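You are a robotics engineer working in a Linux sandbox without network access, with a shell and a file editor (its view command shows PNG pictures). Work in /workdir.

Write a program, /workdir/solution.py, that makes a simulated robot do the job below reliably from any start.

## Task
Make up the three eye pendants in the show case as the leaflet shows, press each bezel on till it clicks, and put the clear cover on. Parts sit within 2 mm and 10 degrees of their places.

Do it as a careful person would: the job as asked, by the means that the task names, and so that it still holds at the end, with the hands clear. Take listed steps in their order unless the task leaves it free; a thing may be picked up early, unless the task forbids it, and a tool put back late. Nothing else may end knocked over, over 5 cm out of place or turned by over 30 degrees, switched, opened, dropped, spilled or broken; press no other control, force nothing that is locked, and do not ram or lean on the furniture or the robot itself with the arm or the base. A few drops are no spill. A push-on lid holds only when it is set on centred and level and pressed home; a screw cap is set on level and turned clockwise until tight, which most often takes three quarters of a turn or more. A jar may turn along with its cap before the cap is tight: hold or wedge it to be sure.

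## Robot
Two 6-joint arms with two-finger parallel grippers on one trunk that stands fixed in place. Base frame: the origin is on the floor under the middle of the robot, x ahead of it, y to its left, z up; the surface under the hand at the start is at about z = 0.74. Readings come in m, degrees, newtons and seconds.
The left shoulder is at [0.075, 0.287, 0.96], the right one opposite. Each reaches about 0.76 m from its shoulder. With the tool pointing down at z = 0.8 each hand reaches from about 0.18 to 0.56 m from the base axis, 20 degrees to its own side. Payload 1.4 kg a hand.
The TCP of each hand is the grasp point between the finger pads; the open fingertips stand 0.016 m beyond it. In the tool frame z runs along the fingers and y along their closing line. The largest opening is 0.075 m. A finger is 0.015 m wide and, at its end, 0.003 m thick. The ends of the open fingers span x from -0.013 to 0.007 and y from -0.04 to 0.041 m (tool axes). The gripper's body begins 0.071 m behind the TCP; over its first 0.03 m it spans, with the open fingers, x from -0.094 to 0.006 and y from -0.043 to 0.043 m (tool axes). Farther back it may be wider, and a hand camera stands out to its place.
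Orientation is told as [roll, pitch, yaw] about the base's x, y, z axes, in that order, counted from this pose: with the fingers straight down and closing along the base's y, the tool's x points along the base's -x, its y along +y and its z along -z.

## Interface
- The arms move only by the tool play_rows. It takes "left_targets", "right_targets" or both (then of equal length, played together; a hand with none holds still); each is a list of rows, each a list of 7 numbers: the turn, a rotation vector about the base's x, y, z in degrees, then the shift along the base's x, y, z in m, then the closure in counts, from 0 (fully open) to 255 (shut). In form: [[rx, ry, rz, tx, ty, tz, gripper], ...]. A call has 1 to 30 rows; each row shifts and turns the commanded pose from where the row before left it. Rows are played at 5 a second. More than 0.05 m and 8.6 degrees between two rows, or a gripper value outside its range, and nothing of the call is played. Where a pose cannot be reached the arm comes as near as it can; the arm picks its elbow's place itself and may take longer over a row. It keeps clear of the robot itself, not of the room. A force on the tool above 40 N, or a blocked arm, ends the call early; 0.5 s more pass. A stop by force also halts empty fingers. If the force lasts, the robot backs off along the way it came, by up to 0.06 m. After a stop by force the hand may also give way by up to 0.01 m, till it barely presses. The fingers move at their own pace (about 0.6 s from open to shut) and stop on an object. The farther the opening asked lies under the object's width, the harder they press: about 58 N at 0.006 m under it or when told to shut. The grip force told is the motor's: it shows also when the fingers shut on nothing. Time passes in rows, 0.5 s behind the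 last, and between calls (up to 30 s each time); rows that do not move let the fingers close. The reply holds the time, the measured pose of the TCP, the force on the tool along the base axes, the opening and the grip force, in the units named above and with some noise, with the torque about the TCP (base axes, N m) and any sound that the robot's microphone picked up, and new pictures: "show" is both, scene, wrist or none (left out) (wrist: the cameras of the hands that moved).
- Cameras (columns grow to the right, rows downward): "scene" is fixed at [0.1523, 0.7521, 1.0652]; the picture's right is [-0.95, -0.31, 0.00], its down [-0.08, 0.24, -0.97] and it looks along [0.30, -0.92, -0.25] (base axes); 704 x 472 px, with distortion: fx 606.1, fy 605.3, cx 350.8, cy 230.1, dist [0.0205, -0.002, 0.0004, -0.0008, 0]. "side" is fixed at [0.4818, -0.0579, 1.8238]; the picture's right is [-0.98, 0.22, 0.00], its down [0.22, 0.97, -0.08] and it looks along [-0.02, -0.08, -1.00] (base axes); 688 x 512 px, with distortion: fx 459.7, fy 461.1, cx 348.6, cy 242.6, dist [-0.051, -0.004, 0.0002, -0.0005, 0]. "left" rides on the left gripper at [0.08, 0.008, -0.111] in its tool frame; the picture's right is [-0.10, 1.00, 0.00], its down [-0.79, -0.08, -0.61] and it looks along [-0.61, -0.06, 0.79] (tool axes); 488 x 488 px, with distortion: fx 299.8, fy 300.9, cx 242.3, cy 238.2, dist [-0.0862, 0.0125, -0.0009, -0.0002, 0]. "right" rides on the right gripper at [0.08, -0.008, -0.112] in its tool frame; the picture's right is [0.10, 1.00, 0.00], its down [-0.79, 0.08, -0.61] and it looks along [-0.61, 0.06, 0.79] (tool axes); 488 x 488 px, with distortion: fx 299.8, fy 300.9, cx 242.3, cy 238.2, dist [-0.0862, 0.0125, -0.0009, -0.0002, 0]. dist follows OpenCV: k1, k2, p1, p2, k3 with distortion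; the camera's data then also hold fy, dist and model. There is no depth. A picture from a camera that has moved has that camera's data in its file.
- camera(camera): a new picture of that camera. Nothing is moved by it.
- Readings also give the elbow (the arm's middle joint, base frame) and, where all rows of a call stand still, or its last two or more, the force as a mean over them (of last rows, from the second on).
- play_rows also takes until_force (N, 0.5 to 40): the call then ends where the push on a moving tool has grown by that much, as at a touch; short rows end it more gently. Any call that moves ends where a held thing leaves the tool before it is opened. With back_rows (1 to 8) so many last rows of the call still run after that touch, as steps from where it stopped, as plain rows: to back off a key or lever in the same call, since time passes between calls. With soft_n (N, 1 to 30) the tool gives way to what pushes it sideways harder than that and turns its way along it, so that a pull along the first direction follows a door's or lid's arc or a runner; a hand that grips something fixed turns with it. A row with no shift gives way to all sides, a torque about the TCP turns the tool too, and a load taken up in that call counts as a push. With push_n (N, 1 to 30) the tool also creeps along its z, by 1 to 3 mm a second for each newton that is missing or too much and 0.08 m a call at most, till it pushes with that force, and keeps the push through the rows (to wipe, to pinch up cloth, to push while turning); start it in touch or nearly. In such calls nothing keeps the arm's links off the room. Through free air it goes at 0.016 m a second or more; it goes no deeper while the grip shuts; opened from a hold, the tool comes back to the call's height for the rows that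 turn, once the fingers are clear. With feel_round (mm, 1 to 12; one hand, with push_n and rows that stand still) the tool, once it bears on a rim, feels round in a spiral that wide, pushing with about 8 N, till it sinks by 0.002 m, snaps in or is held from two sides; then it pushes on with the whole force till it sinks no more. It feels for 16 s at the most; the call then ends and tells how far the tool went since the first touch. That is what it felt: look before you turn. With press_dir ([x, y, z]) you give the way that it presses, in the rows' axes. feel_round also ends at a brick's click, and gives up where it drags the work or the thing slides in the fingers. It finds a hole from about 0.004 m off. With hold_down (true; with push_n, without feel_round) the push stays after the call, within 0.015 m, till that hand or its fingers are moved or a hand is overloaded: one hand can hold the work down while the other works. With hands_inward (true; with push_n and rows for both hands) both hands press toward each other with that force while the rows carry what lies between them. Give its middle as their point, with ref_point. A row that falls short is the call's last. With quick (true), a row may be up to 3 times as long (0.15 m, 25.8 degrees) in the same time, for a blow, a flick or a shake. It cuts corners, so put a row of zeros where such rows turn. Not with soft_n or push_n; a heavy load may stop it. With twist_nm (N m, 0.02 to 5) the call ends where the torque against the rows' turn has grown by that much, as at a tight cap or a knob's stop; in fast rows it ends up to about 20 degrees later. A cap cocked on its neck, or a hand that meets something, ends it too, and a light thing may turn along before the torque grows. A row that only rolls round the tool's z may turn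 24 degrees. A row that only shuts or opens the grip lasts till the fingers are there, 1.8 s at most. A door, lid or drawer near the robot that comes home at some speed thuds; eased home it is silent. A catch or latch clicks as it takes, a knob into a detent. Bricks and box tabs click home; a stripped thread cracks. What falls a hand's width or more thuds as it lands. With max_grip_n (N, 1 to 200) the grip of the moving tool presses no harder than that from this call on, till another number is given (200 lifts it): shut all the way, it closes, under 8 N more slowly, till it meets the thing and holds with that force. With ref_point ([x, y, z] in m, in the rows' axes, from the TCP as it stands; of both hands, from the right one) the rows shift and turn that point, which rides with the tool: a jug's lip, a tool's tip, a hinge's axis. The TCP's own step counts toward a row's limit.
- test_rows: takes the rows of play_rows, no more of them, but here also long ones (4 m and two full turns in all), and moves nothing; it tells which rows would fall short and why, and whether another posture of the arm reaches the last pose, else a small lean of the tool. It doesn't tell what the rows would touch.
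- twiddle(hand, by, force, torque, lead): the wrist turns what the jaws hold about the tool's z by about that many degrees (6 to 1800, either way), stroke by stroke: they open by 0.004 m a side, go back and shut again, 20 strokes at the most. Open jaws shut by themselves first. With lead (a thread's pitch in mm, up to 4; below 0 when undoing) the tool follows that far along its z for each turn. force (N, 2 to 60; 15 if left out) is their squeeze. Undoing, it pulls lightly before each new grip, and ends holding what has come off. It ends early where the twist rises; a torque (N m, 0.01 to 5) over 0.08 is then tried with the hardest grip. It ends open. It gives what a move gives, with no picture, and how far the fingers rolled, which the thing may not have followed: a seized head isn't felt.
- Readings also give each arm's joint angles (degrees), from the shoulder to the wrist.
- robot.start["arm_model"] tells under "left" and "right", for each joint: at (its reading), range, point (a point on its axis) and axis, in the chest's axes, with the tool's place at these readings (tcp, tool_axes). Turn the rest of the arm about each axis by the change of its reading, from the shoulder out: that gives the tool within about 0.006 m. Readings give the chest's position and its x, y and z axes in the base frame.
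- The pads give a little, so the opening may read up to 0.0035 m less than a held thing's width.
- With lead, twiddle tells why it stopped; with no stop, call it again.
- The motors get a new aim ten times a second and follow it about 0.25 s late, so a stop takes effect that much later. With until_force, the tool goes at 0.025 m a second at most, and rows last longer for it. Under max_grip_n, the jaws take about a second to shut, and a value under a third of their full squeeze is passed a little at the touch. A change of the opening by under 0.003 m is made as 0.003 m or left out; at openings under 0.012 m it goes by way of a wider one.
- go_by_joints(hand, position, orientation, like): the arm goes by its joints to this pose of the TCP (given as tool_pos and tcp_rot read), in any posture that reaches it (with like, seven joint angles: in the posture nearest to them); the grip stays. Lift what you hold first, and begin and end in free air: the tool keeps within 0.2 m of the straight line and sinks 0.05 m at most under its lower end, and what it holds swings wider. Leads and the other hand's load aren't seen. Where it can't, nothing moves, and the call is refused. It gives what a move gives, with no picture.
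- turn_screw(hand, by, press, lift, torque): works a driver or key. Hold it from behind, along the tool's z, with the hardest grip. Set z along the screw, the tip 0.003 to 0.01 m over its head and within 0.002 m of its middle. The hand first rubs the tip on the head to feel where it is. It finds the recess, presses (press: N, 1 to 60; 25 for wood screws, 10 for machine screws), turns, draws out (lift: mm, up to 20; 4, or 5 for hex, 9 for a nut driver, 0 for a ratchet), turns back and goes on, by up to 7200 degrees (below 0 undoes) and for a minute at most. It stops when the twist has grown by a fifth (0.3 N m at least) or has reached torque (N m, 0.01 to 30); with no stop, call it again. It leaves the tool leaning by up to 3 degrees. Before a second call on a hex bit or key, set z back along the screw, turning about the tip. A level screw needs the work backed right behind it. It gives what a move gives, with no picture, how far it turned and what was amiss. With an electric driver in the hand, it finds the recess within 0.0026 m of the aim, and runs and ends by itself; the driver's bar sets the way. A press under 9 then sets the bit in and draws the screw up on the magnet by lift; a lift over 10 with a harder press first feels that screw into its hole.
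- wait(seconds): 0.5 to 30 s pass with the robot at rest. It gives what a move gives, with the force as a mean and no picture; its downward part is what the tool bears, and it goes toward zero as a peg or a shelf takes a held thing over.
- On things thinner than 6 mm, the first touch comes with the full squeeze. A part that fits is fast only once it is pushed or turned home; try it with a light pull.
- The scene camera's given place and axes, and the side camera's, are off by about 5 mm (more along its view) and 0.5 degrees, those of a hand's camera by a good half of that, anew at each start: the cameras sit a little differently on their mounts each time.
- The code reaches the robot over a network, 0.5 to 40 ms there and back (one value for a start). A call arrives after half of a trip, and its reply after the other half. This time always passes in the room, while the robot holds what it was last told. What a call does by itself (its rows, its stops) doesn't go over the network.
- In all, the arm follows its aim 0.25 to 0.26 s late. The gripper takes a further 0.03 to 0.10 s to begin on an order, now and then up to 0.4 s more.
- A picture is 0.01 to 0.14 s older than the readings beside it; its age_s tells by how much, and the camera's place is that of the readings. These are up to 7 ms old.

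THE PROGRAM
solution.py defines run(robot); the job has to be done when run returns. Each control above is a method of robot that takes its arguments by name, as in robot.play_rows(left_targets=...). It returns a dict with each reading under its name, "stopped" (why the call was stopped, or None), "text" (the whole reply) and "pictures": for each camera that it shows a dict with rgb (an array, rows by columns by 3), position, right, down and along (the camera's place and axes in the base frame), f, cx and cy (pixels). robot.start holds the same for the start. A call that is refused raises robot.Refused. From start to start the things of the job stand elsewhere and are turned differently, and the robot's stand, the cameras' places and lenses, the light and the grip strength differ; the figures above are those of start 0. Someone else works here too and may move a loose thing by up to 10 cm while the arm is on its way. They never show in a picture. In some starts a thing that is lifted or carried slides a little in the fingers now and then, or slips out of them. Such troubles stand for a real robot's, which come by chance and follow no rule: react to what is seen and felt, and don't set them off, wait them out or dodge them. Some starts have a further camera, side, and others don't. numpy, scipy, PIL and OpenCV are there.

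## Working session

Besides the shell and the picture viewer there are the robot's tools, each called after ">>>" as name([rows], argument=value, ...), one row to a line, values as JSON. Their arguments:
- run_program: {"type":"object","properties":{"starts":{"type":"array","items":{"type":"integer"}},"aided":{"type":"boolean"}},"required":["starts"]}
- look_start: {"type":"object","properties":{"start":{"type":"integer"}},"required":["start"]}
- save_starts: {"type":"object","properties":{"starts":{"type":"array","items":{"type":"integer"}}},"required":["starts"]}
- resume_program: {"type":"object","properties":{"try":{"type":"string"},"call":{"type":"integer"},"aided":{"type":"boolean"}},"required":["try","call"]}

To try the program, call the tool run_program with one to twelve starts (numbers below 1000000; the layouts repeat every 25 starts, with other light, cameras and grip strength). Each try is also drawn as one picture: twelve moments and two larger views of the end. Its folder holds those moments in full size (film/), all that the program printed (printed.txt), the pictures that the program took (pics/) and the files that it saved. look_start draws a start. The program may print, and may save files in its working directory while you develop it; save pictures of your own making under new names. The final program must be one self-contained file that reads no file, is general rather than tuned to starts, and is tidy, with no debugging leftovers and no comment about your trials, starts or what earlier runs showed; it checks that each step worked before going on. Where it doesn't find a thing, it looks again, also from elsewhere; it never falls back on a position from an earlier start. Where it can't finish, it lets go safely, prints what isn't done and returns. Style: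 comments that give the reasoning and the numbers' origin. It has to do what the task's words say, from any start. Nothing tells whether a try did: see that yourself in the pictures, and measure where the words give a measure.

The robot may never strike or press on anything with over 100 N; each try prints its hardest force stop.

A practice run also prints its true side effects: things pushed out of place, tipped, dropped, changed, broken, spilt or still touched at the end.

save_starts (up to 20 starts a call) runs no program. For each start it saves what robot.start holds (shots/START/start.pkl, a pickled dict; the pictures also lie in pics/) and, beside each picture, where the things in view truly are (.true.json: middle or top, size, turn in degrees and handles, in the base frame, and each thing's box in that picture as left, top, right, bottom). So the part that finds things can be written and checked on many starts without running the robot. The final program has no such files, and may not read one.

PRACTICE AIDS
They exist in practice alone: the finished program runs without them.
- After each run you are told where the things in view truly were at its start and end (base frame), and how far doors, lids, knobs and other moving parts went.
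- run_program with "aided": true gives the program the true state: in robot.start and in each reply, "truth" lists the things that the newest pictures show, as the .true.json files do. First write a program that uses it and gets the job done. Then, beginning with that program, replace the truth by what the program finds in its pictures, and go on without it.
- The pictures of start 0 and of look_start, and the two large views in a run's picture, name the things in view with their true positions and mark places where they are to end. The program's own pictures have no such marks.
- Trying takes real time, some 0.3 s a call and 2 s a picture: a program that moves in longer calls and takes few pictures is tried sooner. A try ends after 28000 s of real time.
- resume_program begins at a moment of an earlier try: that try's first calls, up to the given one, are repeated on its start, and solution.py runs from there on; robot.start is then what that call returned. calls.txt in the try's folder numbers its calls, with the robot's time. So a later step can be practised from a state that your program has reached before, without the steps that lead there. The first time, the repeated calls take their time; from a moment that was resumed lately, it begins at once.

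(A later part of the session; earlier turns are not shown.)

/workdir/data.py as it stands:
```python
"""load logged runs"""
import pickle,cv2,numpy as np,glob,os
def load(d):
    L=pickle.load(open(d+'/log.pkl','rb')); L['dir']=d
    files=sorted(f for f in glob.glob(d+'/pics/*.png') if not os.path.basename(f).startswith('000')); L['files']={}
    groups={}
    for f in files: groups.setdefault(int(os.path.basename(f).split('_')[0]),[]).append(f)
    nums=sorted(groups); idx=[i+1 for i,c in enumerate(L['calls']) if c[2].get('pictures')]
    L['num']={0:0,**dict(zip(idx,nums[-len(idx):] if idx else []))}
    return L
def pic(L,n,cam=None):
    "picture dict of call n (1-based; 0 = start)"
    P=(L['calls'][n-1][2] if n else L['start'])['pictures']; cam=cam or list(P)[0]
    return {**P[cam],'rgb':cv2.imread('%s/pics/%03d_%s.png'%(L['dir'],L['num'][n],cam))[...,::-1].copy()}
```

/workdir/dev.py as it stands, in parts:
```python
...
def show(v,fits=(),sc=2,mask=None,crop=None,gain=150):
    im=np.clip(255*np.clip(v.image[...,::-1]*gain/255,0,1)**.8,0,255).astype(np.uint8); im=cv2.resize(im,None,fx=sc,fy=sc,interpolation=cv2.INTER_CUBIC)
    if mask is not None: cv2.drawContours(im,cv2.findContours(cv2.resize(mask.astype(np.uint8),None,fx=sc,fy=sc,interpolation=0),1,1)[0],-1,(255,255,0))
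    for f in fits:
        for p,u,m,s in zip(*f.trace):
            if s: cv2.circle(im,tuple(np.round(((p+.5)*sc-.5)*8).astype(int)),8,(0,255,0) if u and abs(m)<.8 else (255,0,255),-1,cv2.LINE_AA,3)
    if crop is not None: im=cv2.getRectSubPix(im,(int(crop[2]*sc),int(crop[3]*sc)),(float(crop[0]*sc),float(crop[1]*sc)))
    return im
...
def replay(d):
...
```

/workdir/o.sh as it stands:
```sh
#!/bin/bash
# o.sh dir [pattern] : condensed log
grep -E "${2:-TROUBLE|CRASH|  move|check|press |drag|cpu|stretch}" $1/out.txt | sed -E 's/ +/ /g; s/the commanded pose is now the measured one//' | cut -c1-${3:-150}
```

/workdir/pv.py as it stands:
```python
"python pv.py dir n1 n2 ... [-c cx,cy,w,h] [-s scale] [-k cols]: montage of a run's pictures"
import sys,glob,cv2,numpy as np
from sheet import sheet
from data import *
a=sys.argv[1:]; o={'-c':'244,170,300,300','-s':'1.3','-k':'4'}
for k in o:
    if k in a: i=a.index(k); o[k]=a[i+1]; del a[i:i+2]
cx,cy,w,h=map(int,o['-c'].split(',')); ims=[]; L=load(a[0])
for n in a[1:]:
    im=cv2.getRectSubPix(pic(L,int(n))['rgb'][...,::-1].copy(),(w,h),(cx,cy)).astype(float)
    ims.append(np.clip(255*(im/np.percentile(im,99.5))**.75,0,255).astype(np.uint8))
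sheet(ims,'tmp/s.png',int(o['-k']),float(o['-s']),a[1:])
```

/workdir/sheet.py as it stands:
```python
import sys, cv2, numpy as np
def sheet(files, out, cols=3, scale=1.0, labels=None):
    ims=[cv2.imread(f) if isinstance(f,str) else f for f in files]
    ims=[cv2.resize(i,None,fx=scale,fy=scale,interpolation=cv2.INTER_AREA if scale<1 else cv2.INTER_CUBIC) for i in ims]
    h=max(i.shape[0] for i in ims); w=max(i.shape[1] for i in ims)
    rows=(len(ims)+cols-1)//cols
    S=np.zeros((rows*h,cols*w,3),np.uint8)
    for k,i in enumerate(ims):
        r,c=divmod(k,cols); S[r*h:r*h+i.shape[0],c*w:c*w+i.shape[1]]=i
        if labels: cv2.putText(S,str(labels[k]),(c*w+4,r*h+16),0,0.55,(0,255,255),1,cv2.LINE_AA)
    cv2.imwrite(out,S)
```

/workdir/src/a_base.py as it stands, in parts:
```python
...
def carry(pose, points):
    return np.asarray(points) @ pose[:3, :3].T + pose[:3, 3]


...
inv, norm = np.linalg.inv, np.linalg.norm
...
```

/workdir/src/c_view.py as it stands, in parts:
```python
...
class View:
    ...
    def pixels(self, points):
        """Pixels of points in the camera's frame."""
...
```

>>> run_program(starts=[109,110,112,115,116,117,118,119,120,121,122,123], aided=true)

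```text
start 109: the program ran to its end; ended at 576 s after 372 calls; force stops 0; side effects: none; picture: runs/025_start109/film.png
truly, at the start (base frame, m): show case middle [0.377, 0.059, 0.755], turned 103.0 degrees; locket back middle [0.452, -0.114, 0.744], turned 102.0 degrees; locket eye middle [0.372, 0.327, 0.746], turned 29.0 degrees; locket back middle [0.499, -0.23, 0.744], turned 13.0 degrees; locket eye middle [0.381, 0.234, 0.746], turned -145.0 degrees; locket back middle [0.524, -0.013, 0.744], turned -49.0 degrees; locket eye middle [0.529, 0.147, 0.746], turned -50.0 degrees; case cover middle [0.676, 0.368, 0.766], turned 122.0 degrees; snap bezel middle [0.566, -0.189, 0.745], turned 78.0 degrees; snap bezel middle [0.264, -0.02, 0.745], turned 137.0 degrees; snap bezel middle [0.502, -0.347, 0.745], turned -146.0 degrees; clay horn middle [0.45, 0.53, 0.76], turned -90.0 degrees; clay horn middle [0.508, 0.53, 0.76], turned -90.0 degrees; dragon eye middle [0.45, 0.655, 0.75], turned -65.0 degrees; drying board middle [0.46, 0.285, 0.747], turned -90.0 degrees; clay horn middle [0.566, 0.53, 0.76], turned -90.0 degrees
truly, at the end (base frame, m): show case middle [0.377, 0.059, 0.755], turned 103.0 degrees; locket back middle [0.389, 0.004, 0.77], turned 103.0 degrees; locket eye middle [0.372, 0.327, 0.746], turned 29.0 degrees; locket back middle [0.376, 0.059, 0.77], turned 105.0 degrees; locket eye middle [0.381, 0.234, 0.746], turned -145.0 degrees; locket back middle [0.337, -0.083, 0.744], turned -9.0 degrees; locket eye middle [0.529, 0.147, 0.746], turned -50.0 degrees; case cover middle [0.676, 0.368, 0.766], turned 122.0 degrees; snap bezel middle [0.566, -0.189, 0.745], turned 78.0 degrees; snap bezel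 middle [0.264, -0.02, 0.745], turned 137.0 degrees; snap bezel middle [0.504, -0.342, 0.745], turned -144.0 degrees; drying board middle [0.46, 0.285, 0.747], turned -90.0 degrees; clay horn middle [0.45, 0.53, 0.76], turned -90.0 degrees; clay horn middle [0.508, 0.53, 0.76], turned -90.0 degrees; clay horn middle [0.566, 0.53, 0.76], turned -90.0 degrees; clay horn middle [0.624, 0.53, 0.76], turned -90.0 degrees
Stopped, because the jaws shut to 0 mm, which is not the black back. Not in place: black back, green eye, blue eye, orange eye, gold bezel, silver bezel, black bezel, cover.

start 110: the program ran to its end; ended at 912 s after 589 calls; force stops 0; side effects: none; picture: runs/025_start110/film.png
truly, at the start (base frame, m): show case middle [0.417, 0.065, 0.755], turned -174.0 degrees; locket back middle [0.581, -0.066, 0.744], turned 22.0 degrees; locket eye middle [0.511, -0.081, 0.746], turned -8.0 degrees; locket back middle [0.457, -0.238, 0.744], turned 43.0 degrees; locket eye middle [0.434, 0.245, 0.746], turned -93.0 degrees; locket back middle [0.604, 0.072, 0.744], turned -152.0 degrees; locket eye middle [0.516, 0.309, 0.759], turned 137.0 degrees; case cover middle [0.649, 0.266, 0.766], turned 86.0 degrees; snap bezel middle [0.493, -0.154, 0.745], turned -49.0 degrees; snap bezel middle [0.702, -0.073, 0.745], turned -56.0 degrees; snap bezel middle [0.786, -0.314, 0.745], turned 175.0 degrees; drying board middle [0.511, 0.242, 0.747], turned -104.0 degrees; clay horn middle [0.5, 0.48, 0.76], turned -90.0 degrees
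truly, at the end (base frame, m): show case middle [0.417, 0.065, 0.755], turned -174.0 degrees; locket back middle [0.474, 0.069, 0.77], turned -175.0 degrees; locket eye middle [0.473, 0.074, 0.778], turned -2.0 degrees; locket back middle [0.418, 0.064, 0.77], turned -175.0 degrees; locket eye middle [0.417, 0.068, 0.778], turned -122.0 degrees; locket back middle [0.362, 0.058, 0.77], turned -174.0 degrees; locket eye middle [0.362, 0.062, 0.778], turned 146.0 degrees; case cover middle [0.417, 0.065, 0.784], turned 6.0 degrees; snap bezel middle [0.473, 0.074, 0.776], turned -29.0 degrees; snap bezel middle [0.417, 0.069, 0.776], turned -30.0 degrees; snap bezel middle [0.362, 0.062, 0.776], turned -137.0 degrees; drying board middle [0.511, 0.242, 0.747], turned -104.0 degrees; clay horn middle [0.5, 0.48, 0.76], turned -90.0 degrees; clay horn middle [0.558, 0.48, 0.76], turned -90.0 degrees; clay horn middle [0.616, 0.48, 0.76], turned -90.0 degrees; dragon eye middle [0.5, 0.605, 0.75], turned -65.0 degrees
The three pendants are made up and the cover is on.

start 112: the program ran to its end; ended at 620 s after 403 calls; force stops 0; side effects: none; picture: runs/025_start112/film.png
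truly, at the start (base frame, m): show case middle [0.506, 0.008, 0.755], turned 11.0 degrees; locket back middle [0.476, -0.406, 0.744], turned 162.0 degrees; locket eye middle [0.56, 0.114, 0.746], turned -157.0 degrees; locket back middle [0.515, -0.279, 0.744], turned 180.0 degrees; locket eye middle [0.468, 0.304, 0.746], turned 75.0 degrees; locket back middle [0.381, -0.342, 0.744], turned -118.0 degrees; locket eye middle [0.372, 0.114, 0.746], turned -68.0 degrees; case cover middle [0.606, 0.276, 0.766], turned -83.0 degrees; snap bezel middle [0.558, -0.109, 0.745], turned -36.0 degrees; snap bezel middle [0.425, -0.238, 0.745], turned -174.0 degrees; snap bezel middle [0.556, -0.2, 0.745], turned -30.0 degrees; drying board middle [0.46, 0.185, 0.747], turned -90.0 degrees; clay horn middle [0.45, 0.43, 0.76], turned -90.0 degrees; clay horn middle [0.508, 0.43, 0.76], turned -90.0 degrees; clay horn middle [0.566, 0.43, 0.76], turned -90.0 degrees; clay horn middle [0.624, 0.43, 0.76], turned -90.0 degrees
truly, at the end (base frame, m): show case middle [0.506, 0.008, 0.755], turned 11.0 degrees; locket back middle [0.451, 0.0, 0.77], turned 11.0 degrees; locket eye middle [0.452, -0.005, 0.778], turned -177.0 degrees; locket back middle [0.506, 0.011, 0.77], turned 10.0 degrees; locket eye middle [0.506, 0.006, 0.778], turned 42.0 degrees; locket back middle [0.561, 0.021, 0.77], turned 12.0 degrees; locket eye middle [0.561, 0.017, 0.778], turned -66.0 degrees; case cover middle [0.506, 0.009, 0.784], turned -169.0 degrees; snap bezel middle [0.452, -0.005, 0.776], turned -16.0 degrees; snap bezel middle [0.507, 0.006, 0.776], turned -144.0 degrees; snap bezel middle [0.562, 0.017, 0.776], turned -10.0 degrees; clay horn middle [0.45, 0.43, 0.76], turned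 -90.0 degrees; drying board middle [0.46, 0.185, 0.747], turned -90.0 degrees; clay horn middle [0.508, 0.43, 0.76], turned -90.0 degrees; clay horn middle [0.566, 0.43, 0.76], turned -90.0 degrees; dragon eye middle [0.45, 0.555, 0.75], turned -65.0 degrees
The three pendants are made up and the cover is on.

start 115: the program ran to its end; ended at 654 s after 422 calls; force stops 0; side effects: none; picture: runs/025_start115/film.png
truly, at the start (base frame, m): show case middle [0.323, -0.07, 0.755], turned -3.0 degrees; locket back middle [0.531, -0.385, 0.744], turned 145.0 degrees; locket eye middle [0.526, -0.16, 0.746], turned -56.0 degrees; locket back middle [0.511, -0.058, 0.744], turned -94.0 degrees; locket eye middle [0.423, 0.254, 0.751], turned 148.0 degrees; locket back middle [0.432, -0.215, 0.744], turned 7.0 degrees; locket eye middle [0.388, 0.013, 0.746], turned -72.0 degrees; case cover middle [0.582, 0.177, 0.766], turned -108.0 degrees; snap bezel middle [0.626, -0.289, 0.745], turned 51.0 degrees; snap bezel middle [0.465, 0.074, 0.745], turned 152.0 degrees; snap bezel middle [0.621, -0.198, 0.745], turned -84.0 degrees; clay horn middle [0.45, 0.43, 0.76], turned -90.0 degrees; dragon eye middle [0.45, 0.555, 0.75], turned -65.0 degrees; clay horn middle [0.508, 0.43, 0.76], turned -90.0 degrees; drying board middle [0.435, 0.213, 0.747], turned -125.0 degrees; clay eyelid middle [0.533, 0.533, 0.757], turned -94.0 degrees
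truly, at the end (base frame, m): show case middle [0.322, -0.069, 0.755], turned -4.0 degrees; locket back middle [0.266, -0.064, 0.77], turned -4.0 degrees; locket eye middle [0.266, -0.068, 0.778], turned -7.0 degrees; locket back middle [0.322, -0.068, 0.77], turned 3.0 degrees; locket eye middle [0.322, -0.073, 0.778], turned 130.0 degrees; locket back middle [0.378, -0.071, 0.77], turned -2.0 degrees; locket eye middle [0.378, -0.076, 0.778], turned -75.0 degrees; case cover middle [0.322, -0.07, 0.784], turned 177.0 degrees; snap bezel middle [0.266, -0.068, 0.776], turned 114.0 degrees; snap bezel middle [0.322, -0.073, 0.776], turned 132.0 degrees; snap bezel middle [0.378, -0.076, 0.776], turned -71.0 degrees; drying board middle [0.435, 0.213, 0.747], turned -125.0 degrees; clay horn middle [0.45, 0.43, 0.76], turned -90.0 degrees; clay horn middle [0.508, 0.43, 0.76], turned -90.0 degrees; clay horn middle [0.566, 0.43, 0.76], turned -90.0 degrees; clay horn middle [0.624, 0.43, 0.76], turned -90.0 degrees
The three pendants are made up and the cover is on.

start 116: the program ran to its end; ended at 413 s after 273 calls; force stops 0; side effects: none; picture: runs/025_start116/film.png
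truly, at the start (base frame, m): show case middle [0.626, -0.072, 0.755], turned -48.0 degrees; locket back middle [0.541, -0.29, 0.744], turned 120.0 degrees; locket eye middle [0.334, 0.112, 0.751], turned 160.0 degrees; locket back middle [0.336, -0.303, 0.744], turned 96.0 degrees; locket eye middle [0.533, 0.262, 0.746], turned -4.0 degrees; locket back middle [0.665, -0.405, 0.744], turned -95.0 degrees; locket eye middle [0.478, -0.094, 0.746], turned -23.0 degrees; case cover middle [0.686, 0.209, 0.766], turned -90.0 degrees; snap bezel middle [0.334, -0.173, 0.745], turned -86.0 degrees; snap bezel middle [0.523, 0.126, 0.745], turned -104.0 degrees; snap bezel middle [0.469, -0.189, 0.745], turned -157.0 degrees; drying board middle [0.38, 0.064, 0.747], turned -78.0 degrees; clay horn middle [0.5, 0.38, 0.76], turned -90.0 degrees; clay horn middle [0.558, 0.38, 0.76], turned -90.0 degrees
truly, at the end (base frame, m): show case middle [0.626, -0.072, 0.755], turned -48.0 degrees; locket back middle [0.59, -0.03, 0.77], turned -50.0 degrees; locket eye middle [0.315, 0.115, 0.746], turned 112.0 degrees; locket back middle [0.627, -0.071, 0.77], turned -48.0 degrees; locket eye middle [0.533, 0.262, 0.746], turned -4.0 degrees; locket back middle [0.664, -0.113, 0.77], turned -50.0 degrees; locket eye middle [0.478, -0.094, 0.746], turned -23.0 degrees; case cover middle [0.686, 0.209, 0.766], turned -90.0 degrees; snap bezel middle [0.334, -0.173, 0.745], turned -86.0 degrees; snap bezel middle [0.523, 0.126, 0.745], turned -104.0 degrees; snap bezel middle [0.469, -0.189, 0.745], turned -157.0 degrees; drying board middle [0.38, 0.064, 0.747], turned -78.0 degrees; clay horn middle [0.5, 0.38, 0.76], turned -90.0 degrees; clay horn middle [0.558, 0.38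, 0.76], turned -90.0 degrees; dragon eye middle [0.5, 0.505, 0.75], turned -65.0 degrees; clay horn middle [0.616, 0.38, 0.76], turned -90.0 degrees
Stopped, because the right arm was stopped: out of reach. Not in place: green eye, blue eye, orange eye, gold bezel, silver bezel, black bezel, cover.
While clearing away, the right arm was stopped: out of reach.

start 117: the program ran to its end; ended at 1131 s after 761 calls; force stops 3, the hardest at 43 N; side effects: none; picture: runs/025_start117/film.png
truly, at the start (base frame, m): show case middle [0.507, 0.032, 0.755], turned -178.0 degrees; locket back middle [0.263, -0.228, 0.744], turned -47.0 degrees; locket eye middle [0.447, 0.258, 0.754], turned 58.0 degrees; locket back middle [0.471, -0.37, 0.744], turned 165.0 degrees; locket eye middle [0.342, 0.345, 0.746], turned -20.0 degrees; locket back middle [0.555, -0.157, 0.744], turned -109.0 degrees; locket eye middle [0.397, 0.286, 0.754], turned 118.0 degrees; case cover middle [0.575, 0.31, 0.766], turned -89.0 degrees; snap bezel middle [0.576, -0.076, 0.745], turned 27.0 degrees; snap bezel middle [0.299, -0.064, 0.745], turned -123.0 degrees; snap bezel middle [0.567, 0.173, 0.745], turned -135.0 degrees; drying board middle [0.425, 0.275, 0.747], turned -61.0 degrees; clay horn middle [0.45, 0.53, 0.76], turned -90.0 degrees; clay horn middle [0.508, 0.53, 0.76], turned -90.0 degrees; clay horn middle [0.566, 0.53, 0.76], turned -90.0 degrees; clay horn middle [0.624, 0.53, 0.76], turned -90.0 degrees
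truly, at the end (base frame, m): show case middle [0.508, 0.032, 0.755], turned -177.0 degrees; locket back middle [0.564, 0.034, 0.77], turned -177.0 degrees; locket eye middle [0.564, 0.038, 0.778], turned 122.0 degrees; locket back middle [0.509, 0.031, 0.77], turned -174.0 degrees; locket eye middle [0.508, 0.035, 0.778], turned -65.0 degrees; locket back middle [0.452, 0.028, 0.77], turned -177.0 degrees; locket eye middle [0.452, 0.033, 0.778], turned 98.0 degrees; case cover middle [0.507, 0.032, 0.784], turned -177.0 degrees; snap bezel middle [0.564, 0.038, 0.776], turned 38.0 degrees; snap bezel middle [0.508, 0.035, 0.776], turned -93.0 degrees; snap bezel middle [0.452, 0.033, 0.776], turned -155.0 degrees; drying board middle [0.429, 0.273, 0.747], turned -60.0 degrees; clay horn middle [0.566, 0.53, 0.76], turned -90.0 degrees; clay horn middle [0.624, 0.53, 0.76], turned -90.0 degrees
The three pendants are made up and the cover is on.

start 118: the program ran to its end; ended at 696 s after 470 calls; force stops 0; side effects: none; picture: runs/025_start118/film.png
truly, at the start (base frame, m): show case middle [0.347, -0.203, 0.755], turned -3.0 degrees; locket back middle [0.556, -0.29, 0.744], turned 180.0 degrees; locket eye middle [0.574, 0.018, 0.746], turned 65.0 degrees; locket back middle [0.38, -0.303, 0.744], turned -36.0 degrees; locket eye middle [0.551, 0.209, 0.746], turned 149.0 degrees; locket back middle [0.541, -0.372, 0.744], turned 124.0 degrees; locket eye middle [0.624, 0.136, 0.746], turned -46.0 degrees; case cover middle [0.351, -0.016, 0.766], turned 67.0 degrees; snap bezel middle [0.618, -0.237, 0.745], turned 174.0 degrees; snap bezel middle [0.521, -0.164, 0.745], turned -171.0 degrees; snap bezel middle [0.491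, -0.084, 0.745], turned 80.0 degrees; clay horn middle [0.45, 0.43, 0.76], turned -90.0 degrees; dragon eye middle [0.45, 0.555, 0.75], turned -65.0 degrees; clay horn middle [0.508, 0.43, 0.76], turned -90.0 degrees; clay eyelid middle [0.533, 0.533, 0.757], turned -94.0 degrees; clay horn middle [0.566, 0.43, 0.76], turned -90.0 degrees
truly, at the end (base frame, m): show case middle [0.347, -0.203, 0.755], turned -3.0 degrees; locket back middle [0.292, -0.198, 0.77], turned -5.0 degrees; locket eye middle [0.291, -0.202, 0.778], turned 92.0 degrees; locket back middle [0.348, -0.201, 0.77], turned -2.0 degrees; locket eye middle [0.347, -0.205, 0.778], turned 71.0 degrees; locket back middle [0.403, -0.204, 0.77], turned -4.0 degrees; locket eye middle [0.404, -0.208, 0.778], turned -87.0 degrees; case cover middle [0.348, -0.203, 0.784], turned -3.0 degrees; snap bezel middle [0.291, -0.202, 0.776], turned -144.0 degrees; snap bezel middle [0.347, -0.206, 0.776], turned -176.0 degrees; snap bezel middle [0.403, -0.209, 0.776], turned 61.0 degrees; clay horn middle [0.45, 0.43, 0.76], turned -90.0 degrees; drying board middle [0.505, 0.209, 0.747], turned -82.0 degrees; clay horn middle [0.508, 0.43, 0.76], turned -90.0 degrees; clay horn middle [0.566, 0.43, 0.76], turned -90.0 degrees
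The three pendants are made up and the cover is on.

start 119: the program ran to its end; ended at 694 s after 457 calls; force stops 0; side effects: none; picture: runs/025_start119/film.png
truly, at the start (base frame, m): show case middle [0.361, -0.162, 0.755], turned 74.0 degrees; locket back middle [0.539, -0.259, 0.744], turned -88.0 degrees; locket eye middle [0.635, 0.105, 0.746], turned -159.0 degrees; locket back middle [0.466, -0.483, 0.744], turned -101.0 degrees; locket eye middle [0.345, 0.029, 0.752], turned -172.0 degrees; locket back middle [0.351, 0.009, 0.744], turned 14.0 degrees; locket eye middle [0.386, 0.181, 0.746], turned -32.0 degrees; case cover middle [0.548, 0.142, 0.766], turned 95.0 degrees; snap bezel middle [0.555, -0.049, 0.745], turned -85.0 degrees; snap bezel middle [0.505, -0.364, 0.745], turned 73.0 degrees; snap bezel middle [0.492, -0.159, 0.745], turned 131.0 degrees; drying board middle [0.46, 0.085, 0.747], turned -90.0 degrees; clay horn middle [0.45, 0.33, 0.76], turned -90.0 degrees; clay horn middle [0.508, 0.33, 0.76], turned -90.0 degrees; clay horn middle [0.566, 0.33, 0.76], turned -90.0 degrees; dragon eye middle [0.45, 0.455, 0.75], turned -65.0 degrees
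truly, at the end (base frame, m): show case middle [0.362, -0.162, 0.755], turned 74.0 degrees; locket back middle [0.345, -0.215, 0.77], turned 77.0 degrees; locket eye middle [0.35, -0.216, 0.778], turned 164.0 degrees; locket back middle [0.361, -0.161, 0.77], turned 73.0 degrees; locket eye middle [0.365, -0.163, 0.778], turned 171.0 degrees; locket back middle [0.376, -0.107, 0.77], turned 73.0 degrees; locket eye middle [0.381, -0.108, 0.778], turned -66.0 degrees; case cover middle [0.362, -0.162, 0.784], turned 74.0 degrees; snap bezel middle [0.35, -0.216, 0.776], turned -96.0 degrees; snap bezel middle [0.365, -0.162, 0.776], turned 114.0 degrees; snap bezel middle [0.381, -0.108, 0.776], turned 140.0 degrees; clay horn middle [0.45, 0.33, 0.76], turned -90.0 degrees; clay horn middle [0.508, 0.33, 0.76], turned -90.0 degrees; dragon eye middle [0.45, 0.455, 0.75], turned -65.0 degrees; clay horn middle [0.566, 0.33, 0.76], turned -90.0 degrees; clay eyelid middle [0.533, 0.433, 0.757], turned -94.0 degrees
The three pendants are made up and the cover is on.

start 120: the program ran to its end; ended at 1345 s after 882 calls; force stops 0; side effects: none; picture: runs/025_start120/film.png
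truly, at the start (base frame, m): show case middle [0.525, -0.07, 0.755], turned -81.0 degrees; locket back middle [0.273, -0.25, 0.744], turned 9.0 degrees; locket eye middle [0.365, -0.156, 0.752], turned -16.0 degrees; locket back middle [0.611, -0.239, 0.744], turned 78.0 degrees; locket eye middle [0.433, 0.335, 0.746], turned -168.0 degrees; locket back middle [0.378, -0.14, 0.744], turned 152.0 degrees; locket eye middle [0.421, -0.013, 0.752], turned -65.0 degrees; case cover middle [0.567, 0.182, 0.766], turned -100.0 degrees; snap bezel middle [0.635, -0.337, 0.745], turned -110.0 degrees; snap bezel middle [0.399, -0.029, 0.745], turned 108.0 degrees; snap bezel middle [0.371, -0.266, 0.745], turned -171.0 degrees; drying board middle [0.46, 0.185, 0.747], turned -90.0 degrees
truly, at the end (base frame, m): show case middle [0.529, -0.07, 0.755], turned -83.0 degrees; locket back middle [0.525, -0.014, 0.77], turned -83.0 degrees; locket eye middle [0.52, -0.014, 0.778], turned 15.0 degrees; locket back middle [0.532, -0.07, 0.77], turned -84.0 degrees; locket eye middle [0.527, -0.07, 0.778], turned 147.0 degrees; locket back middle [0.539, -0.125, 0.77], turned -84.0 degrees; locket eye middle [0.535, -0.126, 0.778], turned -78.0 degrees; case cover middle [0.53, -0.07, 0.784], turned -83.0 degrees; snap bezel middle [0.52, -0.015, 0.776], turned -30.0 degrees; snap bezel middle [0.527, -0.07, 0.776], turned 103.0 degrees; snap bezel middle [0.534, -0.126, 0.776], turned -151.0 degrees; clay horn middle [0.45, 0.43, 0.76], turned -90.0 degrees; drying board middle [0.46, 0.185, 0.747], turned -90.0 degrees; clay horn middle [0.508, 0.43, 0.76], turned -90.0 degrees; clay horn middle [0.566, 0.43, 0.76], turned -90.0 degrees; dragon eye middle [0.45, 0.555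, 0.75], turned -65.0 degrees
The three pendants are made up and the cover is on.

start 121: the program ran to its end; ended at 684 s after 445 calls; force stops 0; side effects: none; picture: runs/025_start121/film.png
truly, at the start (base frame, m): show case middle [0.431, -0.052, 0.755], turned -172.0 degrees; locket back middle [0.559, -0.242, 0.744], turned -49.0 degrees; locket eye middle [0.64, 0.016, 0.746], turned 120.0 degrees; locket back middle [0.614, -0.065, 0.744], turned 12.0 degrees; locket eye middle [0.423, 0.068, 0.746], turned 95.0 degrees; locket back middle [0.636, -0.158, 0.744], turned 51.0 degrees; locket eye middle [0.405, 0.196, 0.746], turned 169.0 degrees; case cover middle [0.574, 0.295, 0.766], turned 112.0 degrees; snap bezel middle [0.418, -0.156, 0.745], turned 88.0 degrees; snap bezel middle [0.574, 0.147, 0.745], turned 16.0 degrees; snap bezel middle [0.419, -0.251, 0.745], turned -121.0 degrees; clay horn middle [0.45, 0.43, 0.76], turned -90.0 degrees; dragon eye middle [0.45, 0.555, 0.75], turned -65.0 degrees; clay horn middle [0.508, 0.43, 0.76], turned -90.0 degrees; clay eyelid middle [0.533, 0.533, 0.757], turned -94.0 degrees; clay horn middle [0.566, 0.43, 0.76], turned -90.0 degrees
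truly, at the end (base frame, m): show case middle [0.432, -0.052, 0.755], turned -172.0 degrees; locket back middle [0.488, -0.045, 0.77], turned -173.0 degrees; locket eye middle [0.487, -0.041, 0.778], turned 108.0 degrees; locket back middle [0.432, -0.054, 0.77], turned -172.0 degrees; locket eye middle [0.431, -0.049, 0.778], turned 84.0 degrees; locket back middle [0.377, -0.061, 0.77], turned -168.0 degrees; locket eye middle [0.376, -0.057, 0.778], turned 143.0 degrees; case cover middle [0.432, -0.051, 0.784], turned 8.0 degrees; snap bezel middle [0.487, -0.04, 0.776], turned 98.0 degrees; snap bezel middle [0.431, -0.049, 0.776], turned -4.0 degrees; snap bezel middle [0.376, -0.057, 0.776], turned -84.0 degrees; clay horn middle [0.45, 0.43, 0.76], turned -90.0 degrees; drying board middle [0.46, 0.185, 0.747], turned -90.0 degrees; clay horn middle [0.508, 0.43, 0.76], turned -90.0 degrees; clay horn middle [0.566, 0.43, 0.76], turned -90.0 degrees; dragon eye middle [0.45, 0.555, 0.75], turned -65.0 degrees
The three pendants are made up and the cover is on.

start 122: the program ran to its end; ended at 742 s after 490 calls; force stops 0; side effects: none; picture: runs/025_start122/film.png
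truly, at the start (base frame, m): show case middle [0.572, -0.007, 0.755], turned 94.0 degrees; locket back middle [0.361, 0.147, 0.744], turned 151.0 degrees; locket eye middle [0.402, -0.042, 0.755], turned -25.0 degrees; locket back middle [0.35, -0.168, 0.744], turned -118.0 degrees; locket eye middle [0.355, 0.225, 0.746], turned 128.0 degrees; locket back middle [0.399, -0.026, 0.744], turned -1.0 degrees; locket eye middle [0.422, 0.075, 0.746], turned -75.0 degrees; case cover middle [0.577, 0.348, 0.766], turned 65.0 degrees; snap bezel middle [0.511, -0.235, 0.745], turned -42.0 degrees; snap bezel middle [0.647, -0.195, 0.745], turned 171.0 degrees; snap bezel middle [0.602, -0.266, 0.745], turned -101.0 degrees; drying board middle [0.46, 0.285, 0.747], turned -90.0 degrees
truly, at the end (base frame, m): show case middle [0.571, -0.005, 0.755], turned 94.0 degrees; locket back middle [0.574, -0.061, 0.77], turned 94.0 degrees; locket eye middle [0.579, -0.061, 0.778], turned -36.0 degrees; locket back middle [0.57, -0.005, 0.77], turned 97.0 degrees; locket eye middle [0.574, -0.004, 0.778], turned 114.0 degrees; locket back middle [0.566, 0.05, 0.77], turned 96.0 degrees; locket eye middle [0.571, 0.051, 0.778], turned -77.0 degrees; case cover middle [0.572, -0.005, 0.784], turned 94.0 degrees; snap bezel middle [0.579, -0.061, 0.776], turned -32.0 degrees; snap bezel middle [0.575, -0.004, 0.776], turned -172.0 degrees; snap bezel middle [0.571, 0.051, 0.776], turned -66.0 degrees; drying board middle [0.46, 0.285, 0.747], turned -90.0 degrees; clay horn middle [0.45, 0.53, 0.76], turned -90.0 degrees; clay horn middle [0.508, 0.53, 0.76], turned -90.0 degrees; clay horn middle [0.566, 0.53, 0.76], turned -90.0 degrees; clay horn middle [0.624, 0.53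, 0.76], turned -90.0 degrees
The three pendants are made up and the cover is on.

start 123: the program ran to its end; ended at 479 s after 285 calls; force stops 0; side effects: none; picture: runs/025_start123/film.png
truly, at the start (base frame, m): show case middle [0.556, -0.166, 0.755], turned -85.0 degrees; locket back middle [0.6, -0.461, 0.744], turned -101.0 degrees; locket eye middle [0.422, 0.029, 0.746], turned -88.0 degrees; locket back middle [0.395, -0.55, 0.744], turned -69.0 degrees; locket eye middle [0.453, 0.172, 0.746], turned 44.0 degrees; locket back middle [0.396, -0.342, 0.744], turned -72.0 degrees; locket eye middle [0.497, -0.027, 0.76], turned -177.0 degrees; case cover middle [0.667, 0.139, 0.766], turned -103.0 degrees; snap bezel middle [0.671, -0.266, 0.745], turned 125.0 degrees; snap bezel middle [0.498, -0.313, 0.745], turned -84.0 degrees; snap bezel middle [0.426, -0.113, 0.745], turned 179.0 degrees; dragon eye middle [0.5, 0.405, 0.75], turned -65.0 degrees; clay horn middle [0.5, 0.28, 0.76], turned -90.0 degrees; clay eyelid middle [0.583, 0.383, 0.757], turned -94.0 degrees; clay horn middle [0.558, 0.28, 0.76], turned -90.0 degrees; plaque base middle [0.58, 0.59, 0.752], turned -90.0 degrees
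truly, at the end (base frame, m): show case middle [0.556, -0.164, 0.755], turned -85.0 degrees; locket back middle [0.553, -0.108, 0.77], turned -82.0 degrees; locket eye middle [0.422, 0.029, 0.746], turned -88.0 degrees; locket back middle [0.395, -0.55, 0.744], turned -69.0 degrees; locket eye middle [0.453, 0.172, 0.746], turned 44.0 degrees; locket back middle [0.396, -0.342, 0.744], turned -72.0 degrees; locket eye middle [0.443, -0.042, 0.746], turned -175.0 degrees; case cover middle [0.667, 0.139, 0.766], turned -103.0 degrees; snap bezel middle [0.671, -0.266, 0.745], turned 125.0 degrees; snap bezel middle [0.498, -0.313, 0.745], turned -84.0 degrees; snap bezel middle [0.426, -0.113, 0.745], turned 179.0 degrees; clay horn middle [0.5, 0.28, 0.76], turned -90.0 degrees; dragon eye middle [0.5, 0.405, 0.75], turned -65.0 degrees; clay horn middle [0.558, 0.28, 0.76], turned -90.0 degrees; clay eyelid middle [0.583, 0.383, 0.757], turned -94.0 degrees; clay horn middle [0.616, 0.28, 0.76], turned -90.0 degrees
Stopped, because the silver back is nowhere to be seen. Not in place: silver back, black back, green eye, blue eye, orange eye, gold bezel, silver bezel, black bezel, cover.
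```

```bash
cd /workdir; for d in runs/025_*; do echo $d $(tail -1 $d/out.txt); ./o.sh $d "TROUBLE" 105 | sed 's/ TROUBLE//' | uniq -c -f1 | sed -E 's/^ +//'; done
```

```text
runs/025_start109 372 cpu 45.03
1 255 the black back is nowhere to be seen
1 280 the jaws shut to 0 mm, which is not the black back
1 299 the jaws shut to 40 mm, which is not the black back
1 324 the jaws shut to 0 mm, which is not the black back
1 344 the jaws shut to 40 mm, which is not the black back
1 371 the jaws shut to 0 mm, which is not the black back
runs/025_start110 589 cpu 36.22
1 165 the black back is not where it was
runs/025_start112 403 cpu 27.22
runs/025_start115 422 cpu 27.98
runs/025_start116 273 cpu 23.42
1 169 a finger has landed on something beside the silver back
12 240 the right arm was stopped: out of reach
runs/025_start117 761 cpu 42.69
1 69 a finger has landed on something beside the green eye
1 104 the jaws shut to 19 mm, which is not the orange eye
1 105 the left arm was stopped: stopped in row 1 (left hand): the held thing left the tool; 
1 123 the jaws shut to 0 mm, which is not the orange eye
1 135 the jaws shut to 11 mm, which is not the orange eye
1 147 the left arm was stopped: stopped in row 1 (left hand): the held thing left the tool; 
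1 163 a finger has landed on something beside the orange eye
1 268 the left arm was stopped: stopped in row 14 (left hand): the force on the tool passed its lim
1 270 the left arm was stopped: stopped in row 5 (left hand): the force on the tool passed its limi
1 273 the left arm was stopped: stopped in row 1 (left hand): the arm was blocked; 
1 277 the left arm was stopped: stopped in row 9 (left hand): the force on the tool passed its limi
1 280 the left arm was stopped: stopped in row 1 (left hand): the arm was blocked (hand on somethin
1 328 the jaws do not get hold of the gold back in the case
1 719 the cover does not come down in its place
runs/025_start118 470 cpu 30.58
1 70 the gold back is not where it was
runs/025_start119 457 cpu 31.28
1 87 the gold back is not where it was
runs/025_start120 882 cpu 54.25
1 166 a finger has landed on something beside the gold back
1 458 the left arm was stopped: stopped in row 1 (left hand): the arm was blocked (hand on somethin
1 467 the left arm was stopped: out of reach
1 508 the right arm was stopped: stopped in row 3 (right hand): the held thing left the tool; 
1 529 the right arm was stopped: stopped in row 3 (right hand): the arm was blocked (hand on someth
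1 551 the left arm was stopped: stopped in row 3 (left hand): the arm was blocked (hand on somethin
1 557 the left arm was stopped: out of reach
1 581 the left arm was stopped: stopped in row 1 (left hand): the arm was blocked (hand on somethin
1 693 the right arm was stopped: stopped in row 3 (right hand): the arm was blocked (hand on someth
1 699 the right arm was stopped: out of reach
1 844 the left arm was stopped: out of reach
runs/025_start121 445 cpu 30.47
runs/025_start122 490 cpu 30.16
1 411 the left arm was stopped: stopped in row 3 (left hand): the arm was blocked (hand on somethin
1 431 the right arm was stopped: stopped in row 3 (right hand): the arm was blocked (hand on someth
runs/025_start123 285 cpu 57.27
2 197 the silver back is nowhere to be seen
```

```bash
cd /workdir && cat > s.sh <<'E'
#!/bin/bash
# s.sh run_start from to [exclude] : log lines
d=$(ls -d runs/*$1 | tail -1); awk -v a=$2 -v b=$3 '$1>=a && $1<=b' $d/out.txt | grep -vE "${4:-   case|   top|plan| aim|   lug}" | sed -E 's/ +/ /g; s/\[ /[/g; s/ \]/]/g' | cut -c1-${5:-125}
E
chmod +x s.sh; ./s.sh 025_start109 50 300 | grep -E "black|TROUBLE|track|straddle|grip|wall" | awk '$1<60 || $1>130' | head -60
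```

```text
54 wall 0.85 -0.44
54 found black back 0.93 [522.32 -1.28 737.78]
54 found black bezel 0.75 [511.55 -338.52 738.68]
133 track 0.96 0.42 [1.52 1.37 -1.5]
136 track 0.94 0.32 [-0.24 -0.34 -0.1]
136 straddle [0.1 -0.11 0.] 1.25 -0.47 [-2.2 -1.4 2.2]
137 gripped 37.7 21.1
145 fit_in black back
185 found black bezel 0.88 [512.34 -339.86 739.1]
220 found black bezel 0.59 [510.16 -340.1 739.36]
255 found black bezel 0.68 [510.27 -339.42 738.37]
255 found black back 0.33 [510.11 -338.9 740.94]
255 TROUBLE the black back is nowhere to be seen
257 fit_in black back
261 examine black back 0.9 0.34 [508.59 -339.25 745.34] -108.0
261 move black back right 320.0 5.0 70.0 [0.3 -0.08 0.74] 
264 track 0.69 0.27 [-3.83 2.21 4.]
269 track 0.7 0.33 [-1.64 2.22 -1.25]
275 track 0.75 0.33 [0.23 0.43 -0.33]
275 straddle [-2.09 -3.08 -9.08] -9.08 -1.33 [-1.9 -1. 2.]
279 track 0.75 0.29 [0.72 -0.22 0.09]
279 straddle [0.45 -1.07 0.25] 0.25 8.1 [-0.9 0. 0.7]
280 gripped 0.0 14.9
280 TROUBLE the jaws shut to 0 mm, which is not the black back
282 fit_in black back
285 examine black back 0.9 0.33 [509.24 -337.47 745.02] -97.0
285 move black back right 320.0 30.0 50.0 [0.3 -0.08 0.74] 
288 track 0.85 0.27 [-6.52 5.26 2.79]
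293 track 0.83 0.0 [0.35 0.46 -3.61]
293 straddle [-10. -2.95 0.] -4.32 -0.13 [-3.2 -0.4 4.]
298 track 0.75 0.12 [-6.68 2.71 4.13]
298 straddle [-2.27 2.33 0.] -4.41 -0.4 [-1.8 0.9 4.2]
299 gripped 39.6 21.3
299 TROUBLE the jaws shut to 40 mm, which is not the black back
```

```bash
cd /workdir && ./s.sh 025_start109 54 190 "   case|   top|plan| aim|   lug|track|straddle|landed|still|  off|grip|in hand"| head -50; cat > tr.py <<'E'
"tr.py run_start name [from to]: true track of things of that name"
import sys,glob,numpy as np
from data import *
L=load(sorted(glob.glob('runs/*'+sys.argv[1]))[-1]); a,b=(map(int,sys.argv[3:5]) if sys.argv[3:] else (0,9999)); seen=set()
for n,c in enumerate(L['calls'],1):
    for t in c[2].get('truth',[]):
        k=(tuple(np.round(np.array(t['centre'])/.002)),t.get('tilt'))
        if sys.argv[2] in t['name'] and k not in seen:
            seen.add(k)
            if a<=n<=b: print(n,t['centre'],'yaw',t['yaw'],'tilt',t['tilt'],end='; ')
E
python tr.py 025_start109 back 0 260
```

```text
54 wall 0.85 -0.44
54 found blue eye 0.94 [376.5 242.94 741.39]
54 found black back 0.93 [522.32 -1.28 737.78]
54 found orange eye 0.92 [526.58 163.29 741.24]
54 found green eye 0.92 [363.86 339.55 740.44]
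54 found gold back 0.88 [462.35 -100.55 738.67]
54 found silver bezel 0.84 [264.18 -14.66 739.15]
54 found gold bezel 0.83 [574.04 -177.65 738.24]
54 found cover 0.83 [664.75 391.55 738.74]
54 found silver back 0.81 [506.85 -225.3 740.52]
54 found black bezel 0.75 [511.55 -338.52 738.68]
54 lay_flat green eye
57 perch 0.69 2.75 1.0 1.0 0.94
57 examine green eye 1.0 1 [363.53 338.79 742.63] -0.0
57 lay_flat blue eye
60 perch 0.32 2.46 1.0 1.0 0.98
60 examine blue eye 1.0 1 [375.14 245.15 742.8] 0.0
60 lay_flat orange eye
63 perch 1.01 3.63 1.0 1.0 0.97
63 examine orange eye 1.0 1 [527.04 162.1 744.07] 0.0
63 fit_in gold back
67 examine gold back 0.98 0.84 [460.83 -101.83 733.28] 104.0
67 move gold back right 30.0 5.0 30.0 None 
90 check gold back 0.27 [-0.62 -0.1 0.]
90 fit_in silver back
93 examine silver back 0.56 0.84 [506.62 -225.55 733.76] 12.0
93 move silver back right 320.0 10.0 50.0 None 
116 check silver back 0.5 [-0.71 -0.5 -0.]
116 fit_in black back
119 examine black back 1.0 0.87 [525.42 -4.2 735.44] -47.0
119 move black back right 20.0 20.0 60.0 [0.34 -0.08 0.74] 
145 fit_in black back
185 found orange eye 0.93 [525.6 164.15 741.05]
185 found blue eye 0.91 [376.02 244.89 740.73]
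185 found green eye 0.91 [365.14 338.09 740.87]
185 found silver bezel 0.9 [264.4 -16.52 738.81]
185 found black bezel 0.88 [512.34 -339.86 739.1]
185 found gold bezel 0.78 [572.76 -179.11 739.48]
185 found cover 0.49 [667.64 388.97 739.26]
1 [0.452, -0.114, 0.744] yaw 102.0 tilt 0; 1 [0.499, -0.23, 0.744] yaw 13.0 tilt 0; 1 [0.524, -0.013, 0.744] yaw -49.0 tilt 0; 75 [0.452, -0.115, 0.745] yaw 102.0 tilt 0; 76 [0.452, -0.115, 0.784] yaw 102.0 tilt 0; 78 [0.391, 0.003, 0.808] yaw 103.0 tilt 1; 80 [0.394, 0.006, 0.786] yaw 103.0 tilt 1; 81 [0.392, 0.007, 0.786] yaw 104.0 tilt 1; 82 [0.391, 0.007, 0.785] yaw 104.0 tilt 2; 83 [0.388, 0.005, 0.775] yaw 104.0 tilt 1; 84 [0.389, 0.004, 0.77] yaw 103.0 tilt 0; 102 [0.499, -0.23, 0.783] yaw 13.0 tilt 0; 104 [0.379, 0.057, 0.806] yaw 105.0 tilt 0; 106 [0.381, 0.06, 0.789] yaw 105.0 tilt 1; 107 [0.38, 0.061, 0.788] yaw 106.0 tilt 2; 108 [0.378, 0.062, 0.788] yaw 106.0 tilt 2; 109 [0.375, 0.058, 0.775] yaw 106.0 tilt 1; 110 [0.376, 0.059, 0.77] yaw 105.0 tilt 0; 138 [0.525, -0.013, 0.786] yaw -49.0 tilt 0; 140 [0.336, -0.085, 0.773] yaw -9.0 tilt 1; 141 [0.343, -0.079, 0.758] yaw -9.0 tilt 2; 142 [0.337, -0.083, 0.745] yaw -9.0 tilt 0; 
```

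```bash
cd /workdir && python - <<'E'
from data import *
L=load('runs/025_start109'); print([n for n in sorted(L['num']) if 138<=n<=186])
E
python pv.py runs/025_start109 148 150 -c 244,180,488,360 -s 1.5 -k 2
```

```text
[139, 148, 150, 153, 155, 157, 159, 161, 163, 165, 167, 171, 173, 175, 177, 179, 181, 183, 185]
```

View /workdir/tmp/s.png

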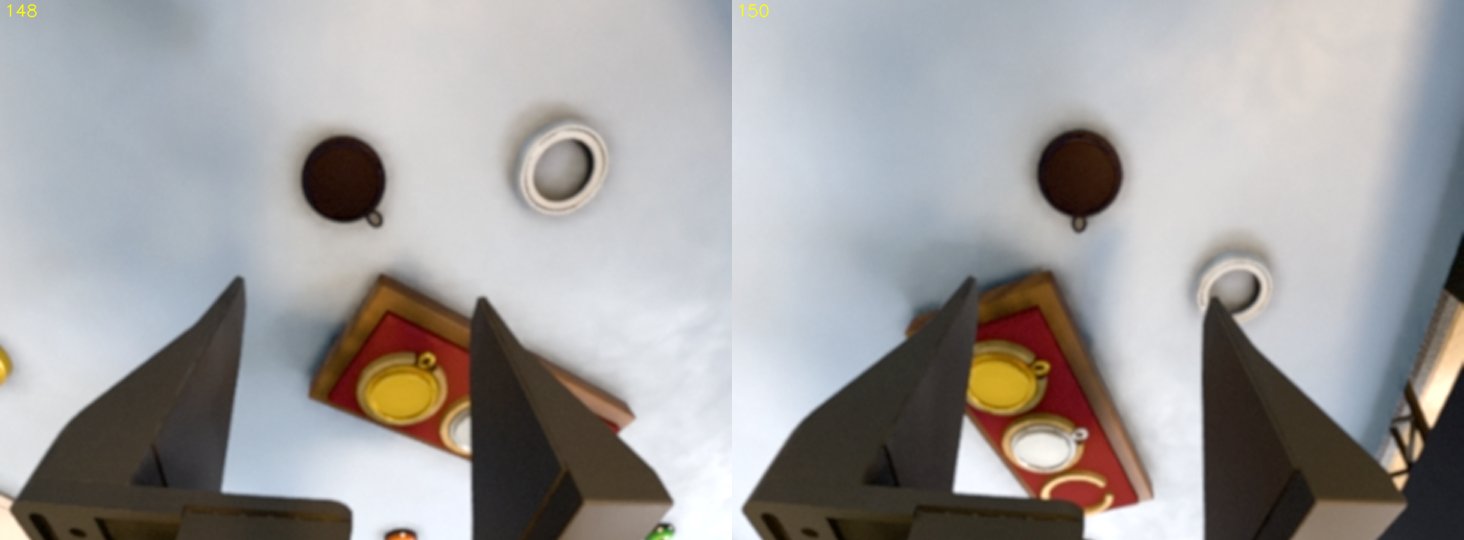

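```bash
cd /workdir && cat > t63.py <<'E'
"dir x y from to: pictures that show this table point, with the point marked"
from dev import *
d=sorted(glob.glob('runs/*'+sys.argv[1]))[-1]; P=np.array([float(sys.argv[2]),float(sys.argv[3]),.745]); a,b=map(int,sys.argv[4:6])
L,rig,views=replay(d); ims=[];lab=[]
for v in views:
    if v.n>b: break
    c=carry(inv(v.pose),P); px=v.pixels(c)
    if v.n>=a and c[2]>0 and (px>-10).all() and (px<498).all():
        im=show(v,sc=1,gain=190); cv2.circle(im,tuple(np.int32(px)),30,(255,0,255)); ims.append(im); lab.append('%d %s'%(v.n,v.arm.name))
print(lab); sheet(ims[:12],'tmp/s.png',4,.85,lab[:12])
E
python t63.py 025_start123 .395 -.55 0 200; ./s.sh 025_start123 40 200 | grep -E "silver back|wall"
```

```text
['15 left', '17 left', '23 right', '37 right', '48 left', '50 left', '54 left', '129 left', '131 left', '133 left', '135 left', '155 right', '179 right', '191 left', '193 left', '195 left']
54 wall 0.01 -0.46
54 found silver back 0.23 [628.27 287.92 739.92]
112 fit_in silver back
118 examine silver back 0.27 0.84 [632.81 281.14 734.32] -43.0
118 examine silver back 0.39 0.05 [572.02 283.57 731.94] -172.0
155 found silver back 0.25 [768.27 -95.7 739.85]
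197 found silver back 0.25 [515.85 272.27 739.94]
197 TROUBLE the silver back is nowhere to be seen
199 fit_in silver back
```

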